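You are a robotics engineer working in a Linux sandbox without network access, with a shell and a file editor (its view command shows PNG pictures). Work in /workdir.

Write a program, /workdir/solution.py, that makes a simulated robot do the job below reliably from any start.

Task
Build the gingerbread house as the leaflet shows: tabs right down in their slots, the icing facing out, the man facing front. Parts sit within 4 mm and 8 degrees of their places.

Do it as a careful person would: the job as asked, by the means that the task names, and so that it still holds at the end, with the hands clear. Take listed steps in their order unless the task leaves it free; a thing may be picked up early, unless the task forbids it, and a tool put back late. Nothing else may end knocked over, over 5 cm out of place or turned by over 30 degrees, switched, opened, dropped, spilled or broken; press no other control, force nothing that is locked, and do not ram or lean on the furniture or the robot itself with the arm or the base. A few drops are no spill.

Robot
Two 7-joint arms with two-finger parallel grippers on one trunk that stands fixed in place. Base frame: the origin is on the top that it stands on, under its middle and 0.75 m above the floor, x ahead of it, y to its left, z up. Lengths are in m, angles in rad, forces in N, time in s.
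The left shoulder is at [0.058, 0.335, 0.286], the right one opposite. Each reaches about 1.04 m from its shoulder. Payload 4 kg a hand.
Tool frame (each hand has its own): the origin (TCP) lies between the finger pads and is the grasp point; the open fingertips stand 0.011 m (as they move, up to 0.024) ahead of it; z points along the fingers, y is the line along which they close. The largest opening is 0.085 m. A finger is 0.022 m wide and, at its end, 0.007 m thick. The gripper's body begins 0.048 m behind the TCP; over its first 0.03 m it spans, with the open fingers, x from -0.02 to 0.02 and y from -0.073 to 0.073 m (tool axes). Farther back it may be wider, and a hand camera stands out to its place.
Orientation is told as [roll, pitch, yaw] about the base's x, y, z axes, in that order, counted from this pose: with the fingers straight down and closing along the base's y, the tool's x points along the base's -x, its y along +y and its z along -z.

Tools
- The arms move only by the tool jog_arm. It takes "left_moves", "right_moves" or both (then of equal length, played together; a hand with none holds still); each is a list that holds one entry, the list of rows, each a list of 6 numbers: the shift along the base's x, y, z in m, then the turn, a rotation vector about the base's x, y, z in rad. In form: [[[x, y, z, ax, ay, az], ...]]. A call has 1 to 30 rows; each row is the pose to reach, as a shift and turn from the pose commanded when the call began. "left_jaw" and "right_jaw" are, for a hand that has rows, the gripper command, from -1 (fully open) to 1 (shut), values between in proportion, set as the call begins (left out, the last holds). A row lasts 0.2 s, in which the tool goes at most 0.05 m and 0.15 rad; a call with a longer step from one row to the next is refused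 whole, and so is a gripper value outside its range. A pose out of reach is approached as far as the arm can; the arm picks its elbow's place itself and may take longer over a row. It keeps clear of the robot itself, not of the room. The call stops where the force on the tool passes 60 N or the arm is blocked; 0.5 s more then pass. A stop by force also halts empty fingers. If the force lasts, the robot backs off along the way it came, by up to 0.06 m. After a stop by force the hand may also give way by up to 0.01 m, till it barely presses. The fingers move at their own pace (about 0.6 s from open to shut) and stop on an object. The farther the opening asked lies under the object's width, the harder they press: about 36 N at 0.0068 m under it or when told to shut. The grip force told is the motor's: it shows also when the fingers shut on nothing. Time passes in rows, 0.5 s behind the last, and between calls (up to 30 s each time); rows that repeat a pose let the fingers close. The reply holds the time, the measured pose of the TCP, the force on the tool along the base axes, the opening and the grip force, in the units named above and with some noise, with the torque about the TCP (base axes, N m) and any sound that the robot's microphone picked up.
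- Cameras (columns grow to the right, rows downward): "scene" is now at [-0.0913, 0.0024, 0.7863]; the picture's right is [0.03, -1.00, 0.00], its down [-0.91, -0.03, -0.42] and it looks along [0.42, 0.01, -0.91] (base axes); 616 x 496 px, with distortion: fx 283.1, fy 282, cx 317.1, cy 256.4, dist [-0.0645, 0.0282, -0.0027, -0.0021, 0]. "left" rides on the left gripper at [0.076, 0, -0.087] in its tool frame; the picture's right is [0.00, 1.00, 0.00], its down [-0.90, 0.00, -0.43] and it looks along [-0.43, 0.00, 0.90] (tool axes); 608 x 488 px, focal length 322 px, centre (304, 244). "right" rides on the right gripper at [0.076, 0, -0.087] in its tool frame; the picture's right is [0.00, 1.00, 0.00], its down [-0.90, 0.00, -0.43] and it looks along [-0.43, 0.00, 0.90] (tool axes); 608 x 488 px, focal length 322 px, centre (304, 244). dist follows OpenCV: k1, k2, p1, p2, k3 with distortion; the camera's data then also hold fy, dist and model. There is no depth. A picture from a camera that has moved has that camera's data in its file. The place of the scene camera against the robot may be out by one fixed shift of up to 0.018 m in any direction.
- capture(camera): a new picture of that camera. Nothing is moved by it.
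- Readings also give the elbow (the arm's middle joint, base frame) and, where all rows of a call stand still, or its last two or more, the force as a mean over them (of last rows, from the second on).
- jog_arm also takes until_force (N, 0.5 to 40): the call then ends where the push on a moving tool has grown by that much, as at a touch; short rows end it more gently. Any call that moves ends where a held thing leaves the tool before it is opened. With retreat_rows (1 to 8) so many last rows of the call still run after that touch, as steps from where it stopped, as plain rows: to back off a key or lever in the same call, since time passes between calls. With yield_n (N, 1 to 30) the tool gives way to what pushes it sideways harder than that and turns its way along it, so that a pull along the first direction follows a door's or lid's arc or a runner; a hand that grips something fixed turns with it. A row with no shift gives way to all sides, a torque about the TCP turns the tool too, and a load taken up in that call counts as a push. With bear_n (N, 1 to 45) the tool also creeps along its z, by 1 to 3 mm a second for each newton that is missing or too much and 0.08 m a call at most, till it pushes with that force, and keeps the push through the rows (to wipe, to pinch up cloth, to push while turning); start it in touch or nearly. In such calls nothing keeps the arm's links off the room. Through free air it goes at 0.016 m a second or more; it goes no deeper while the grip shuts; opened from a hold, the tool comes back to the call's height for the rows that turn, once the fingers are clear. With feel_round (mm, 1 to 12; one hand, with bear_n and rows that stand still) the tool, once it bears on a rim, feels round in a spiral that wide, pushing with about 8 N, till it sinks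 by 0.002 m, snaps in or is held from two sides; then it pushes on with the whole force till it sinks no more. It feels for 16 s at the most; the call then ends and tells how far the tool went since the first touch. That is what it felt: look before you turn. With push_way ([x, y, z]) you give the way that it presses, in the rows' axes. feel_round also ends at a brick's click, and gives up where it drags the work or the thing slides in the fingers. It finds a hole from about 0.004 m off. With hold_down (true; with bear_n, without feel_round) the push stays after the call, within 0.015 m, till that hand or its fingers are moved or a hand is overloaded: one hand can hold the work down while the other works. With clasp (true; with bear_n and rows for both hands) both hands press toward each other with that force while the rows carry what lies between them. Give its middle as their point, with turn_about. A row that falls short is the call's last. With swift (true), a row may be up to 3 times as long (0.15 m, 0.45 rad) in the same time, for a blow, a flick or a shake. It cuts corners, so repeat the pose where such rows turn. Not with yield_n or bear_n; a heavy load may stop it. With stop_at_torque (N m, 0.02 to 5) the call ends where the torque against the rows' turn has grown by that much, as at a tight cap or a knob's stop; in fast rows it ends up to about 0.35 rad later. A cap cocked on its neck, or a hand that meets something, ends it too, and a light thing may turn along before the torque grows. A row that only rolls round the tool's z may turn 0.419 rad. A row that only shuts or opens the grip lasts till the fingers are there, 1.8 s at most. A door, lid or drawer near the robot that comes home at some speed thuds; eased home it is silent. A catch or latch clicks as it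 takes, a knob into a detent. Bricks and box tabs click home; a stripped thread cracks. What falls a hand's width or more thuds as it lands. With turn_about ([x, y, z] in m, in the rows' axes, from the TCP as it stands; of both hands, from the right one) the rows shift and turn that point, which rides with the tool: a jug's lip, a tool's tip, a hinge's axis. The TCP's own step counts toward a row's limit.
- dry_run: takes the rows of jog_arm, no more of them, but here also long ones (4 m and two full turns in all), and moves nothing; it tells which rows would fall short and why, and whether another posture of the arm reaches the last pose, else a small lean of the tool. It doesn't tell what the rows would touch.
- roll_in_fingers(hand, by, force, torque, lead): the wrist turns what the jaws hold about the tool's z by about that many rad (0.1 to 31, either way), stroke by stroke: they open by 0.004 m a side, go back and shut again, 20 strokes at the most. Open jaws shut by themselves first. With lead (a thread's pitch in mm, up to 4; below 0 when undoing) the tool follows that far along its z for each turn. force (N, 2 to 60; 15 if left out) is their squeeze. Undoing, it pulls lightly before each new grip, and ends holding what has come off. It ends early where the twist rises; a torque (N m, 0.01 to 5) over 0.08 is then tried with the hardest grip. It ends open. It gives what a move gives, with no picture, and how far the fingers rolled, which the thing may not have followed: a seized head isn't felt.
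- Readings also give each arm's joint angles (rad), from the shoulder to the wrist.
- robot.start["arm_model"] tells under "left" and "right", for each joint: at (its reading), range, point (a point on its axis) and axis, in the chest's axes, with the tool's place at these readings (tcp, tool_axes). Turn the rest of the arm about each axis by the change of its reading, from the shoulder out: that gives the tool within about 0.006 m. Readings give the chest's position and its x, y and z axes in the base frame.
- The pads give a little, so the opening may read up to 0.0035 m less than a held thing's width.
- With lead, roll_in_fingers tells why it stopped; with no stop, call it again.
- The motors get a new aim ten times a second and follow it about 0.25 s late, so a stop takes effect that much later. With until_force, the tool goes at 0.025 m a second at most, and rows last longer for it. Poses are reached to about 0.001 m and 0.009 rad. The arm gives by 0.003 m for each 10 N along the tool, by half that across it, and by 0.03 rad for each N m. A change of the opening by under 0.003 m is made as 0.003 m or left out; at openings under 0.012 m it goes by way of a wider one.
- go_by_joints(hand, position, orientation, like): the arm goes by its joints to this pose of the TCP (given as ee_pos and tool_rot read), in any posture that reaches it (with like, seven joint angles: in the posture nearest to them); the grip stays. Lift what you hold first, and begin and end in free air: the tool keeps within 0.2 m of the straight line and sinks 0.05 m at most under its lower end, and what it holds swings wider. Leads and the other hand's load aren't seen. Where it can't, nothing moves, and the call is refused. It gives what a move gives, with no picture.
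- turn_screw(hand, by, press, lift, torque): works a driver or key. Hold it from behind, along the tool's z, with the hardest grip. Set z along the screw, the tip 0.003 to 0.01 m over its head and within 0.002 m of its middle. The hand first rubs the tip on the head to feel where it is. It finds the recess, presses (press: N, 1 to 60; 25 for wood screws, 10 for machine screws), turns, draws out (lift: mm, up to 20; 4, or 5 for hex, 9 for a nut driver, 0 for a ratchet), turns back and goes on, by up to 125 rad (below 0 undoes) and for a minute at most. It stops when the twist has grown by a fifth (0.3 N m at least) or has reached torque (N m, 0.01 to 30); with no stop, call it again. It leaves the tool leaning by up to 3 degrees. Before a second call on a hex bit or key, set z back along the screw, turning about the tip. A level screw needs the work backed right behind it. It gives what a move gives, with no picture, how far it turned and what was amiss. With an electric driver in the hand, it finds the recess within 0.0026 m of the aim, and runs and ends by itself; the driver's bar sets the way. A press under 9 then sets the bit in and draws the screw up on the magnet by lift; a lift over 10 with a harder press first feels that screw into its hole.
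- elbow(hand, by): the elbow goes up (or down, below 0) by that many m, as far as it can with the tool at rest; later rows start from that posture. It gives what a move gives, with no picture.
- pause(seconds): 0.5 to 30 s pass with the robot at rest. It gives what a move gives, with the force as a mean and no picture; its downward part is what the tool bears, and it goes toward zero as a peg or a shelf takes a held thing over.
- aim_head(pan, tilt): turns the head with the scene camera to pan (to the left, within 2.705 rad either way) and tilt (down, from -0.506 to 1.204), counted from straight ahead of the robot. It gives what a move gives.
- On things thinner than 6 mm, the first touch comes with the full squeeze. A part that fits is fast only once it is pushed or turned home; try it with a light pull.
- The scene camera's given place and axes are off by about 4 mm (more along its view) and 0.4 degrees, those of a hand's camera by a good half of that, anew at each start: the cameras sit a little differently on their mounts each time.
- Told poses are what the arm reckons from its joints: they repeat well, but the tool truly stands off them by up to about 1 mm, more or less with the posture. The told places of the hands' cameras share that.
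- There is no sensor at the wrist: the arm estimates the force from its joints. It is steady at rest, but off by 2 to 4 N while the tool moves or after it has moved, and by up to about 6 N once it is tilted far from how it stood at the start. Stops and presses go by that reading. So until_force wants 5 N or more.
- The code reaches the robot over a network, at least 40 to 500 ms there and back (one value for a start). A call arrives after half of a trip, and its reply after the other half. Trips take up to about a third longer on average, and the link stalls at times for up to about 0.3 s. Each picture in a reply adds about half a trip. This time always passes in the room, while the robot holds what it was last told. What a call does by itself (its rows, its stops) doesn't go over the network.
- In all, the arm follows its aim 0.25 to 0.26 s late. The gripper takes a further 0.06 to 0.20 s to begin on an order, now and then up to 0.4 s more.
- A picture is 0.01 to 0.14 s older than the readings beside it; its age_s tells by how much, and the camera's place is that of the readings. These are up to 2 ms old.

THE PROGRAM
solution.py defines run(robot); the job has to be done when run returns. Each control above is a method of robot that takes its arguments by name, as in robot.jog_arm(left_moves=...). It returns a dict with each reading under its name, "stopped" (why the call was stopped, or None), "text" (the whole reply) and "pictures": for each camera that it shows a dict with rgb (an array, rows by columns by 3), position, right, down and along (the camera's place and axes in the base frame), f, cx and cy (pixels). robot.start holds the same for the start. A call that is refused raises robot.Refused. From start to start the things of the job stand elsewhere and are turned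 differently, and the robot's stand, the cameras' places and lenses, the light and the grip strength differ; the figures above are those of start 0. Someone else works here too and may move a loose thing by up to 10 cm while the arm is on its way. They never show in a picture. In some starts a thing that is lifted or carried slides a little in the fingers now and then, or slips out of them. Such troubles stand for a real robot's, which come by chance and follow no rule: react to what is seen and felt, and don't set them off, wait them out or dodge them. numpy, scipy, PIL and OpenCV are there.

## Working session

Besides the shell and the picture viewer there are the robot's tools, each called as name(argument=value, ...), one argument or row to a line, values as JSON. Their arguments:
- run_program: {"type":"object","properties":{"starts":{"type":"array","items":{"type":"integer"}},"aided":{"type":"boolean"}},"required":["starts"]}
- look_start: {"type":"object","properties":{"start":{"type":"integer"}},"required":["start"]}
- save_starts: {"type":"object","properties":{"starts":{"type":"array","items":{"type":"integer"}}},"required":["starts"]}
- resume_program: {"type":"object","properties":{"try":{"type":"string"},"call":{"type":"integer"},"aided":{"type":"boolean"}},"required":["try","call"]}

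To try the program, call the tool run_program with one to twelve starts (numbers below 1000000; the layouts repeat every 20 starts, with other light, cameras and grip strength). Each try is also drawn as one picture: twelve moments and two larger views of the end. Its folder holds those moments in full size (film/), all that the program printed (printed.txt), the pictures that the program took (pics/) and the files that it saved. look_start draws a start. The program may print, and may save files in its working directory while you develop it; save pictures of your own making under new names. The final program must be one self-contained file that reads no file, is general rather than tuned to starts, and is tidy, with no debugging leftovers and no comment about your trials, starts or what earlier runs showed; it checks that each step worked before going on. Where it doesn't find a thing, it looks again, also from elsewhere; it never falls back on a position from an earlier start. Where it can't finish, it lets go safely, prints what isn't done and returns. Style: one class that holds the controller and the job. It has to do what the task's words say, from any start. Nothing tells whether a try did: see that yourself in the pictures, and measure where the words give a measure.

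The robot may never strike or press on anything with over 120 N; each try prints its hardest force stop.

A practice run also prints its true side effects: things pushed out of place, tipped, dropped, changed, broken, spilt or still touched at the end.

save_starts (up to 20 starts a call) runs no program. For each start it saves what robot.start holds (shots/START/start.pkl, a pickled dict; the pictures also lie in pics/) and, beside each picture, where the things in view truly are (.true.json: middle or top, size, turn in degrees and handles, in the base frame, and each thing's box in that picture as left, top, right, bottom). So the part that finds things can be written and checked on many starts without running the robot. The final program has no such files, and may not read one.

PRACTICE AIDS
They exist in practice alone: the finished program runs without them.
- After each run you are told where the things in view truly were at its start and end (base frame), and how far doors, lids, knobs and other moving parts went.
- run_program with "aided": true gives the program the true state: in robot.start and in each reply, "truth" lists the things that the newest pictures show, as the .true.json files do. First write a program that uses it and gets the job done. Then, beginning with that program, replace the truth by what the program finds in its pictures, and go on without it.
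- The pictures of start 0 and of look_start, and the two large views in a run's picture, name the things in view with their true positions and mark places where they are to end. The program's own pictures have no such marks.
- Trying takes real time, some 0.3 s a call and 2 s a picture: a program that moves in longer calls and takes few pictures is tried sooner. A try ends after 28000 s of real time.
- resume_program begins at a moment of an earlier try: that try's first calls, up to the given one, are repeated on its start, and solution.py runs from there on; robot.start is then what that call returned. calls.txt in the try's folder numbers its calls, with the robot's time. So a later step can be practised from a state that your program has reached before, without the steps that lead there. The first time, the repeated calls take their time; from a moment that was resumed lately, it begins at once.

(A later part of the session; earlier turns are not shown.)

```bash
cd /workdir; cat src/b_job.py; cat src/z_debug.py
```

```text
# ---------------------------------------------------------------- the arms

HANDS = ("left", "right")
SHOULDERS = {"left": np.array([0.058, 0.335, 0.286]), "right": np.array([0.058, -0.335, 0.286])}
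WRIST = np.array([0, 0, -0.31])
PINCH = pose((0, 0, 0.0175))
FULL_OPENING = 0.085


def posture(hand, tool):
    """A tool pose as its lean from straight down, its heading, its wrist's twist and its reach."""
    axis = np.cross(-Z, tool[:3, 2])
    lean = unit(axis) * np.arctan2(np.linalg.norm(axis), -tool[2, 2])
    ahead = -(pose(turn=-lean) @ tool)[:3, 0]
    arm = apply(tool, WRIST) - SHOULDERS[hand]
    bearing = np.arctan2(arm[1], arm[0])
    twist = (np.arctan2(ahead[1], ahead[0]) - bearing) % (2 * np.pi) - np.pi
    return Record(lean=lean, heading=bearing + twist + np.pi, twist=twist, reach=np.linalg.norm(arm))


def route(hand, *stops, pace=0.045):
    """One tool pose a row through the stops, turning the way that keeps the wrist in its range."""
    rows = []
    for start, end in zip(stops, stops[1:]):
        a, b = posture(hand, start), posture(hand, end)
        angle = np.linalg.norm(b.lean - a.lean + (b.heading - a.heading) * Z)
        count = int(max(np.linalg.norm(end[:3, 3] - start[:3, 3]) / pace, angle / 0.125)) + 1
        for k in np.arange(1, count + 1) / count:
            rows.append(pose(start[:3, 3] * (1 - k) + end[:3, 3] * k, a.lean * (1 - k) + b.lean * k)
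                        @ pose(turn=(a.heading * (1 - k) + b.heading * k) * Z) @ DOWN)
    return rows


def raised(frame, height):
    return pose(height * Z) @ frame


def drawn_back(tool, length):
    return tool @ pose(-length * Z)


def aimed(eye, target, roll=0):
    """The tool pose whose camera stands at the eye and looks at the target, fingers uppermost."""
    along = unit(target - eye)
    down = unit(Z - along * along[2])
    camera = pose(eye)
    camera[:3, :3] = np.array([np.cross(down, along), down, along]).T
    return camera @ turned(Z, roll) @ inverse(MOUNT)


# ---------------------------------------------------------------- the leaflet
# Places are in mm from the middle of the ground's top: x to the right, y to the back, z up.

TAB = 9.6
BOARD = -12.4 * MM
LYING = turned(X, -90)
EAVE = (61.7, 54.7 - TAB)


def place(x, y, z=-TAB, yaw=0):
    return pose(np.array([x, y, z]) * MM) @ turned(Z, yaw)


def roof_place(side):
    return place(side * EAVE[0], 22, EAVE[1], side * 90) @ turned(X, -40) @ pose(-4 * MM * Y)


STEPS = [
    ("window gable", place(0, 72, yaw=180)), ("door gable", place(0, -28)),
    ("wall", place(-51, 22, yaw=-90)), ("wall", place(51, 22, yaw=90)),
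    ("roof", roof_place(1)), ("roof", roof_place(-1)),
    ("candy stick", place(0, 22, 115 - TAB, 90)),
    ("lollipop", place(103.5, 30, -12)), ("lollipop", place(-103.5, 30, -12)),
    ("man", place(-36, -78)), ("fir", place(-92, -68)), ("fir", place(92, -68)),
]

# Where the pads pinch a part, its thickness there, and the width of its holder (mm).
HANDLING = {
    "door gable": ((0, 0, 104), 8, 84), "window gable": ((0, 0, 104), 8, 84),
    "roof": ((8, 0, 70), 8, 174), "wall": ((0, 0, 52), 8, 74),
    "fir": ((0, 0, 63), 8, 42), "man": ((0, -1.4, 64), 11, 42),
    "lollipop": ((0, 0, 59), 10, 26), "candy stick": ((0, 0, 10), 16, 0),
}
REVERSIBLE = ("lollipop", "candy stick")
STANDING = np.array([4 * MM, 4 * MM, 1 * MM, 1 * DEG, 1 * DEG, 3 * DEG])
SLIDING = np.array([3 * MM, 0.4 * MM, 3 * MM, 0.4 * DEG, 3 * DEG, 0.4 * DEG])


class HouseBuilder:
    """Drives the two arms and works through the leaflet."""

    def __init__(self, robot):
        self.robot, self.kit = robot, kit()
        self.tool, self.opening, self.squeeze = {}, {}, 0.0
        self.mounts = {hand: np.eye(4) for hand in HANDS}
        self.ground, self.site, self.held = None, None, None
        self.parts, self.holders = [], []
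        self.read(robot.start)

    # ------------------------------------------------------------ moving

    def read(self, reply):
        for hand in HANDS:
            turn = Rotation.from_euler("xyz", reply[hand + "_tool_rot"]).as_rotvec()
            self.tool[hand] = pose(reply[hand + "_ee_pos"], turn) @ DOWN
            self.opening[hand] = reply[hand + "_gripper_width"]
        self.squeeze = reply["left_grasp_force"]
        if self.held:
            self.held.pose = self.tool["left"] @ self.held.seat
        return reply

    def move(self, left=(), right=(), opening=None, touch=None):
        """Plays tool poses, one a row. Returns whether the hands got to the last ones."""
        paths = {hand: list(path) for hand, path in zip(HANDS, (left, right)) if len(path)}
        count = max(map(len, paths.values())) + 1
        for first in range(0, count, 30):
            order, ends = {}, {}
            for hand, path in paths.items():
                some = (path + [path[-1]] * count)[first:min(first + 30, count)]
                order[hand + "_moves"], ends[hand] = [self.rows(hand, some)], some[-1]
            if opening is not None:
                order["left_jaw"] = float(1 - 2 * opening / FULL_OPENING)
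            if touch:
                order["until_force"] = touch
            reply = self.read(self.robot.jog_arm(**order))
            misses = [inverse(self.tool[hand]) @ end for hand, end in ends.items()]
            if reply["stopped"] or any(np.linalg.norm(miss[:3, 3]) > 4 * MM
                                       or np.linalg.norm(rotvec(miss)) > 2 * DEG for miss in misses):
                return False
        return True

    def rows(self, hand, path):
        rows, last = [], np.zeros(3)
        for target in path:
            turn = rotvec(target @ inverse(self.tool[hand]))
            other_way = turn - unit(turn) * 2 * np.pi
            last = min(turn, other_way, key=lambda t: np.linalg.norm(t - last))
            rows.append(np.r_[target[:3, 3] - self.tool[hand][:3, 3], last].tolist())
        return rows

    def way(self, hand, *stops, pace=0.045):
        return route(hand, self.tool[hand], *stops, pace=pace)

    def travel(self, left=(), right=(), opening=None):
        """A move through free air, which has to arrive."""
        if not self.move(left, right, opening):
            raise RuntimeError("a move through free air did not arrive")

    def settle(self, target, point):
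        """Trims the left tool's pose till a point that rides with it is where the target puts it."""
        for _ in range(3):
            miss = apply(target, point) - apply(self.tool["left"], point)
            if np.linalg.norm(miss) < 0.3 * MM:
                break
            self.move(self.way("left", target))

    def swing(self, hand, target, like):
        angles = Rotation.from_matrix((target @ DOWN)[:3, :3]).as_euler("xyz")
        self.read(self.robot.go_by_joints(hand=hand, position=target[:3, 3].tolist(),
                                          orientation=angles.tolist(), like=like))

    def at(self, x, y, z):
        return apply(self.site, (x, y, z))

    def upright(self, x, y, z, heading):
        """The tool straight down at a point of the site, its camera looking along a heading."""
        return self.site @ pose((x, y, z)) @ turned(Z, heading) @ DOWN

    def watcher_to(self, target):
        """The right hand's way to where its camera watches a point from the front."""
        x, y, z = apply(inverse(self.site), target)
        eye = self.at(np.clip(x, -0.1, 0.02), min(y - 0.28, -0.22), 0.22)
        return self.way("right", aimed(eye, self.at(x, y, z * 0.6 + 0.04), roll=8))

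    def watcher_away(self):
        return self.way("right", self.upright(-0.12, -0.42, 0.24, 100))

    def over(self, start, end, radius):
        """The height of the tallest thing near the straight way between two points."""
        line = np.linspace(start[:2], end[:2], 30)
        top = self.site[2, 3]
        for thing in self.things():
            if thing is not self.held:
                low, high = thing.shape.low, thing.shape.high
                points = apply(thing.pose, grid(np.linspace(low[0], high[0], 5), (0,), (low[2], high[2])))
                if np.linalg.norm(points[:, None, :2] - line, axis=-1).min() < radius:
                    top = max(top, points[:, 2].max())
        return top

    def across(self, target):
        """The left hand's way up, over whatever stands between, and down to a pose."""
        tool = self.tool["left"]
        hanging = 0.025
        if self.held:
            shape = self.held.shape
            corners = grid(*zip(shape.low, shape.high))
            hanging = max((end[2, 3] - apply(end @ self.held.seat, corners)[:, 2].min())
                          for end in (tool, target))
        height = self.over(tool[:3, 3], target[:3, 3], 0.1) + hanging + 0.02
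        up, down = (raised(end, max(height - end[2, 3], 0)) for end in (tool, target))
        return self.way("left", up, down, target)

    # ------------------------------------------------------------ seeing

    def things(self):
        known = [self.ground] + self.holders + self.parts
        return [thing for thing in known if thing and thing.pose is not None]

    def look(self, camera):
        picture = self.robot.capture(camera=camera)["pictures"][camera]
        hand = camera if camera in HANDS else None
        return make_view(picture, hand, self.tool, self.opening, self.mounts.get(hand))

    def find_ground(self):
        """Finds the ground with the head's camera, then closely with the left hand's."""
        shape = self.kit["ground"]
        self.travel(*(self.way(hand, raised(self.tool[hand], max(0.3 - self.tool[hand][2, 3], 0)))
                      for hand in HANDS))
        anywhere = lattice(grid(np.arange(0.1, 0.9, 0.012), span(0.6, 0.012), (0.018,)),
                           [turned(Z, yaw) @ LYING for yaw in range(0, 180, 9)])
        for pan, tilt in ((0, 1.1), (0.5, 1.0), (-0.5, 1.0), (0, 0.9)):
            self.read(self.robot.aim_head(pan=pan, tilt=tilt))
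            views = [self.look("scene")]
            poses = promising(views, shape, anywhere, 0.7)
            if len(poses) == 0:
                continue
            guess = poses[likeness(views, shape, poses).argmax()]
            x, y, _ = guess[:3, 3] - SHOULDERS["left"]
            bearing = float(np.arctan2(y, x))
            self.swing("left", pose(guess[:3, 3] + 0.24 * Z, (bearing + np.pi) * Z) @ DOWN,
                       [-bearing, 0.3, 0, 1.5, 0, 1.3, 0])
            views = [self.look("left")]
            for reach, yaws in ((0.06, np.ravel(span(9, 4.5) + [[0], [90]])), (0.015, span(5, 1))):
                poses = lattice(guess[:3, 3] + grid(span(reach, reach / 10), span(reach, reach / 10), (0,)),
                                [turned(Z, yaw) @ pose(turn=rotvec(guess)) for yaw in yaws])
                guess = poses[likeness(views, shape, poses).argmax()]
            found = []
            for flip in (0, 180):
                ground = Record(name="ground", shape=shape, pose=guess @ turned(Y, flip))
                fit(views, [ground], [(ground, ground.pose, np.array([5, 2, 5, 5, 30, 5]) * 1e-3)], reach=8)
                found.append(ground)
            self.ground = max(found, key=lambda ground: ground.match)
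            if self.ground.match > 0.5:
                self.site = self.ground.pose @ inverse(LYING) @ pose(6 * MM * Z)
                return views
        raise RuntimeError("the ground was not found")

    def survey(self, views):
        """Looks at the board from all sides, and sets both hand cameras right on the ground."""
        self.swing("right", self.watcher_away()[-1], [0, 0.5, 0, 1.2, 0, 1.4, -1.0])
        tour = [((0.10, -0.01, 0.2, 10), (0.0, -0.38, 0.25), (0.2, -0.02, 0.06)),
                ((0.0, 0.04, 0.24, 90), (0.0, -0.3, 0.22), (0.0, 0.0, 0.05)),
                ((-0.10, 0.02, 0.22, 170), (-0.08, -0.4, 0.25), (-0.2, -0.03, 0.07))]
        for left, eye, target in tour:
            self.travel(self.way("left", self.upright(*left)),
                        self.way("right", aimed(self.at(*eye), self.at(*target), roll=8)))
            views += [self.look(hand) for hand in HANDS]
        spread = np.array([3 * MM, 2 * MM, 3 * MM, 1e-3, 0.02, 1e-3])
        fit(views, [self.ground], [(self.ground, self.ground.pose, spread)], mounts=self.mounts, reach=9)
        self.site = self.ground.pose @ inverse(LYING) @ pose(6 * MM * Z)
        return views

    def search(self, views, name):
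        """Where a part of this kind stands on the board (or the stick lies), if it shows."""
        shape = self.kit[name]
        lying = name == "candy stick"
        spots = grid(span(0.5, 0.004), np.arange(-0.26, 0.17, 0.004), (BOARD + 0.4 * MM,))
        if lying:
            spots = promising(views, Record(ink=RED, probes=shape.probes[20:50], middle=shape.middle),
                              self.site @ lattice(spots, [np.eye(4)]), 0.15)
            spots = apply(inverse(self.site), spots[:, :3, 3])
        poses = self.site @ lattice(spots, [turned(Z, yaw) for yaw in (range(0, 180, 6) if lying else (0, 90))])
        for other in self.parts:
            if other.pose is not None:
                poses = poses[distance_to(other.shape, apply(inverse(other.pose), poses[:, :3] @ np.r_[shape.middle, 1])) > 0.012]
        poses = promising(views, shape, poses, 0.5 if lying else 0.6)
        if name not in REVERSIBLE:
            poses = np.concatenate([poses, poses @ turned(Z, 180)])
        if len(poses) == 0:
            return None
        scores = likeness(views, shape, poses, slant=0 if lying else 0.3)
        part = Record(name=name, shape=shape, pose=poses[scores.argmax()], score=scores.max(), done=False)
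        fit(views, self.things() + [part], [(part, part.pose, STANDING)], wobble=(1e-5, 1e-5), reach=4)
        return part

    def find_parts(self, views):
        for name, goal in STEPS:
            part = Record(name=name, shape=self.kit[name], pose=self.site @ goal, done=True, goal=goal)
            if likeness(views, part.shape, part.pose[None], slant=0.0)[0] > 0.25:
                self.parts.append(part)
        for name in HANDLING:
            for _ in range([n for n, _ in STEPS].count(name) - [p.name for p in self.parts].count(name)):
                part = self.search(views, name)
                if part is None:
                    continue
                self.parts.append(part)
                width = HANDLING[name][2]
                if width:
                    height = 16 if name == "lollipop" else 10
                    block = plate(oblong(0, height / 2, width, height), thickness=24)
                    self.holders.append(Record(name="holder", shape=block, pose=part.pose))

    # ------------------------------------------------------------ planning a grip

    def clearance(self, tool, opening, but):
        """The least gap between the left hand and the board or any thing but one."""
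        points = apply(tool, np.vstack(hand_boxes(opening)))
        gap = points[:, 2].min() - self.site[2, 3] - BOARD + 4 * MM
        for thing in self.things():
            if thing is not but and np.linalg.norm(thing.pose[:3, 3] - tool[:3, 3]) < 0.35:
                gap = min(gap, distance_to(thing.shape, apply(inverse(thing.pose), points)).min())
        return gap

    def plan(self, part, goal):
        """The grip (the tool in the part's frame) and goal that are clear and easy at both ends."""
        pinch, thickness = np.array(HANDLING[part.name][0]) * MM, HANDLING[part.name][1] * MM
        stick = part.name == "candy stick"
        leans = (0,) if part.name == "roof" else (0, -12, 12, -24, 24, -36, 36)
        options = []
        for side, lean, shift, roll, flip in product(
                (0, 180), (0,) if stick else leans, span(0.036, 0.012) if stick else (0,),
                span(30, 15) if stick else (0,), (0, 180) if part.name in REVERSIBLE else (0,)):
            grip = pose(pinch + shift * X) @ turned(Y, lean) @ turned(Z, side) @ DOWN @ inverse(PINCH)
            rolled = pose(part.shape.middle) @ turned(X, roll) @ pose(-part.shape.middle)
            start, end = part.pose @ rolled, goal @ turned(Z, flip)
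            cost = abs(lean) / 30 + abs(roll) / 20 + abs(shift) / 0.02
            for tool in (start @ grip, raised(start @ grip, 0.07), end @ grip):
                arm = posture("left", tool)
                cost += 100 * max(arm.reach - 0.69, 0) + 1000 * max(arm.reach - 0.72, 0)
                cost += 0.1 * abs(arm.twist) + 20 * max(abs(arm.twist) - 2.6, 0)
            options.append((cost, grip, rolled, end))
        best = None
        for cost, grip, rolled, end in sorted(options, key=lambda option: option[0]):
            if best and cost > best[0]:
                break
            gaps = (self.clearance(part.pose @ rolled @ grip, thickness + 0.014, part),
                    self.clearance(end @ grip, thickness + 0.006, part))
            cost += sum(0.15 * max(12 - gap / MM, 0) + max(3 - gap / MM, 0) * 2 for gap in gaps)
            if best is None or cost < best[0]:
                best = cost, grip, rolled, end, gaps
        return best[1:]

    # ------------------------------------------------------------ taking a part

    def take(self, part, goal):
        grip, rolled, goal, gaps = self.plan(part, goal)
        thickness = HANDLING[part.name][1] * MM
        above = drawn_back(part.pose @ rolled @ grip, 0.055)
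        away = self.watcher_away()
        self.travel([self.tool["left"]] * (len(away) // 2) + self.across(above), away, thickness + 0.014)
        fit([self.look("left")], self.things(), [(part, part.pose, STANDING * (0.5, 1, 0.5, 0.5, 0.5, 0.5))], wobble=(1e-5, 1e-5))
        target = part.pose @ rolled @ grip
        self.travel(self.way("left", drawn_back(target, 0.028), pace=0.02))
        if not self.move(self.way("left", target, pace=0.005), touch=8):
            raise RuntimeError("touched")
        for extra in (1.0, 1.33, 1.67):
            self.move([self.tool["left"]], opening=thickness - extra * MM)
            if self.squeeze > 2.5:
                break
        part.seat = inverse(self.tool["left"]) @ part.pose @ rolled
        self.held = part
        self.held_grip = grip
        lift = self.way("left", raised(self.tool["left"], 0.02), pace=0.008)
        self.travel(lift)
        part.seat = self.between_pads(part.seat, inverse(grip))
        part.pose = self.tool["left"] @ part.seat
        return goal

    @staticmethod
    def between_pads(seat, meant):
        """A part's pose in the hand, laid flat between the pads as the grip meant it to lie."""
        slide = PINCH[:3, 3]
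        change = seat @ inverse(meant)
        shift = (apply(change, slide) - slide) * (1, 0, 1)
        return pose(slide + shift, rotvec(change) * Y) @ pose(-slide) @ meant

    def measure_held(self, face_on):
        """Measures the held part against the ground; returns its pose in the hand's told frame."""
        part = self.held
        own, watching = self.look("left"), self.look("right")
        fit([own, watching], self.things(), [], [self.ground])
        tool = own.camera @ inverse(self.mounts["left"] @ MOUNT)
        part.pose = tool @ part.seat
        if face_on:
            slides = lattice(grid(span(0.016, 0.002), (0,), span(0.016, 0.002)),
                             [turned(Y, angle) for angle in span(24, 2)])
            poses = tool @ PINCH @ slides @ inverse(PINCH) @ part.seat
            scores = likeness([watching], part.shape, poses)
            stays = likeness([watching], part.shape, part.pose[None])[0]
            if scores.max() > stays + 0.08:
                part.pose = poses[scores.argmax()]
        spread = SLIDING * (1 if face_on else (0.25, 1, 0.25, 1, 0.25, 1))
        fit([own, watching], self.things(), [(part, tool @ PINCH, spread)], [self.ground],
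            wobble=(0.3 * MM, 0.6e-3), reach=4)
        part.seat = inverse(tool) @ part.pose
        return inverse(self.tool["left"]) @ part.pose

    # ------------------------------------------------------------ setting a part

    def set_down(self, part, goal):
        sideways = abs(goal[:3, 0] @ self.site[:3, 0]) < 0.5
        x, y, z = apply(inverse(self.site), goal[:3, 3])
        final = goal
        if part.name == "roof":
            second = any(other.done and other.name == "roof" for other in self.parts)
            steep = lambda angle: goal @ pose((0, 4 * MM, 8 * MM * np.sin(angle * DEG))) @ turned(X, angle) @ pose(-4 * MM * Y)
            goal, final = steep(8 if second else 5), steep(8 if second else 0.5)
        hover = raised(goal, 0.02)
        if sideways:
            spot = (0, y, 0.14) if part.name == "candy stick" else (np.sign(x) * 0.16, y, 0.075)
            shown = [self.site @ pose(spot) @ turned(Z, yaw) @ inverse(part.seat)
                     for yaw in ((0, 180) if part.name in REVERSIBLE else (-30, 0, 30))]
            shown = min(shown, key=lambda tool: abs(posture("left", tool).twist) if part.name in REVERSIBLE or part.name == "roof" else abs(rotvec(inverse(self.site) @ tool @ part.seat)[2]))
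            left = self.across(shown)
            right = self.watcher_to(apply(shown @ part.seat, part.shape.middle))
            self.travel(left, [self.tool["right"]] * max(len(left) - len(right) + 2, 0) + right)
            seat = self.measure_held(face_on=True)
            turned_in = self.site @ pose(spot) @ pose(turn=Z * np.arctan2(*(inverse(self.site) @ goal)[1::-1, 0]))
            high = raised(goal, max(turned_in[2, 3] - goal[2, 3], 0.03))
            self.travel(self.way("left", turned_in @ inverse(seat), high @ inverse(seat)),
                        self.watcher_to(apply(goal, part.shape.middle)))
            self.settle(high @ inverse(seat), seat[:3, 3])
            if not self.move(self.way("left", hover @ inverse(seat), pace=0.005), touch=7):
                raise RuntimeError("touched on the way down")
        else:
            left = self.across(hover @ inverse(part.seat))
            right = self.watcher_to(apply(goal, part.shape.middle))
            self.travel(left, [self.tool["right"]] * max(len(left) - len(right) + 2, 0) + right)
        seat = self.measure_held(face_on=not sideways)
        entry = raised(goal, 0.015) @ inverse(seat)
        self.move(self.way("left", entry))
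        self.settle(entry, seat[:3, 3])
        self.measure_held(face_on=False)
        self.move(self.way("left", goal @ inverse(seat), final @ inverse(seat), pace=0.003), touch=7)
        self.measure_held(face_on=not sideways)
        self.held = None
        self.move([self.tool["left"]], opening=(HANDLING[part.name][1] + 5) * MM)
        self.travel(self.way("left", drawn_back(self.tool["left"], 0.025), pace=0.008)
                    + route("left", drawn_back(self.tool["left"], 0.025), drawn_back(self.tool["left"], 0.06)))

    def inspect(self, part, goal):
        x, y, _ = apply(inverse(self.site), goal[:3, 3])
        if part.name in ("wall", "roof"):
            self.travel(self.across(self.upright(np.sign(x) * 0.1, y, 0.17, 90 + np.sign(x) * 80)))
        views = [self.look(hand) for hand in HANDS]
        part.pose = goal
        middle = goal @ pose(part.shape.middle)
        fit(views, self.things(), [(part, middle, np.repeat((3 * MM, 3 * DEG), 3))], [self.ground], reach=5)
        part.done = True

    def build(self):
        self.find_parts(self.survey(self.find_ground()))
        for name, goal in STEPS:
            if any(part.done and part.goal is goal for part in self.parts):
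                continue
            spare = [part for part in self.parts if part.name == name and not part.done]
            part = min(spare, key=lambda part: self.effort(part, self.site @ goal))
            part.goal = goal
            goal = self.take(part, self.site @ goal)
            self.set_down(part, goal)
            self.inspect(part, goal)
        self.travel(self.across(self.upright(0.1, 0.05, 0.28, 90)), self.watcher_away())

    def effort(self, part, goal):
        turn = 0 if part.name in REVERSIBLE else np.linalg.norm(rotvec(inverse(part.pose) @ goal))
        return np.linalg.norm(part.pose[:3, 3] - goal[:3, 3]) + turn


def run(robot):
    HouseBuilder(robot).build()


# ================= practice only =================
import pickle, time, traceback
np.set_printoptions(precision=2, suppress=True, linewidth=200)
_fit = fit
_B = None
def _six(T): return np.r_[T[:3, 3] * 1000, rotvec(T) / DEG]
def _snap(t): return dict(name=t.name, pose=t.pose.copy(), size=np.r_[t.shape.low, t.shape.high])
def fit(views, things, loose, anchors=(), **kw):
    before = [t.pose for t, _, _ in loose]; cams = [v.camera for v in views]; snap0 = [_snap(t) for t in things]
    _fit(views, things, loose, anchors, **kw)
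    _B.fits.append(dict(views=[v.index for v in views], cams0=cams, cams=[v.camera for v in views], things0=snap0, things=[_snap(t) for t in things],
        loose=[([i for i, o in enumerate(things) if o is t], f, s) for t, f, s in loose], kw={k: v for k, v in kw.items() if k != 'mounts'}, anchors=len(anchors)))
    for (t, f, s), b in zip(loose, before):
        at = _six(inverse(_B.site) @ t.pose) if _B.site is not None else _six(t.pose)
        off = _six(inverse(_B.site @ t.goal) @ t.pose) if hasattr(t, 'goal') else ''
        print('  fit', len(_B.fits) - 1, [v.index for v in views], t.name, 'm %.2f/%d' % (t.match, t.edges), 'moved', _six(inverse(b) @ t.pose), *(('off', off) if len(off) and np.abs(off[:3]).max() < 40 else ('at', at)))
    if not loose: print('  cams', len(_B.fits) - 1, *[_six(inverse(v.tool) @ v.camera @ inverse(c) @ v.tool) for v, c in zip(views, cams)])
class Spy:
    def __init__(s, robot): s.r = robot; s.n = 0; s.start = robot.start; s.Refused = robot.Refused; s.last = dict(robot.start)
    def __getattr__(s, name):
        def call(**kw):
            s.n += 1
            if s.n > 900: raise KeyboardInterrupt('too many calls')
            rep = getattr(s.r, name)(**kw); s.rep = rep
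            if name != 'capture':
                s.last = rep
                p = np.array(rep['left_ee_pos']); p = apply(inverse(_B.site), p) if _B.site is not None else p
                extra = [l for l in rep['text'].split('\n') if l and not l.startswith(('left_', 'right_', 't:', 'chest', 'head pan', 'left joints', 'right joints'))]
                n = len((kw.get('left_moves') or kw.get('right_moves') or [[]])[0])
                print(s.n, rep['t'], name[:3], n, 'U' * ('until_force' in kw), np.round(p * 1000, 1), 'F', rep['left_ft_force'], 'w', rep['left_gripper_width'], rep['left_grasp_force'], rep['stopped'] or '', *extra,
                      *(('jL', np.round(rep['left_joint angles'], 1), 'jR', np.round(rep['right_joint angles'], 1)) if n > 9 or n == 0 else ()))
            return rep
        return call
class Debug(HouseBuilder):
    def look(self, camera):
        v = super().look(camera); rep = self.robot.rep; v.index = len(self.log)
        pic = dict(rep['pictures'][camera])
        self.log.append(dict(tag=self.tag, cam=camera, pic=pic, state={k: x for k, x in self.robot.last.items() if k not in ('pictures', 'arm_model')}, truth=rep.get('truth'), mount=self.mounts.get(camera), call=self.robot.n))
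        self.truth = rep.get('truth') or getattr(self, 'truth', None)
        return v
    def search(self, views, name, *a, **k):
        t = time.time(); p = super().search(views, name, *a, **k); print('search', name, p and round(p.score, 2), round(time.time() - t, 2)); return p
    def plan(self, part, goal, *a, **k):
        out = super().plan(part, goal, *a, **k); print('plan', part.name, _six(out[0] @ DOWN), 'gaps', np.array(out[-1]) * 1000); return out
    def take(self, part, goal):
        self.tag = part.name; print('=====', part.name, 'call', self.robot.n); return super().take(part, goal)
    def inspect(self, part, goal):
        out = super().inspect(part, goal)
        for t in self.truth or []:
            if part.name in t['name'] and np.linalg.norm(np.array(t['centre']) - apply(goal, part.shape.middle)) < 0.05:
                print('  TRUTH', t['name'], (np.array(t['centre']) - apply(goal, part.shape.middle)) @ self.site[:3, :3] * 1000, t.get('yaw'), t.get('tilt'), t.get('foot_top_z'))
        return out
def run(robot):
    global _B
    _B = Debug(Spy(robot)); _B.log = []; _B.fits = []; _B.tag = ''
    #HOOK
    try:
        _B.build()
    except BaseException:
        print(traceback.format_exc())
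    pickle.dump(_B.log, open('log.pkl', 'wb')); pickle.dump(dict(fits=_B.fits, site=_B.site, mounts=_B.mounts), open('fits.pkl', 'wb'))
```

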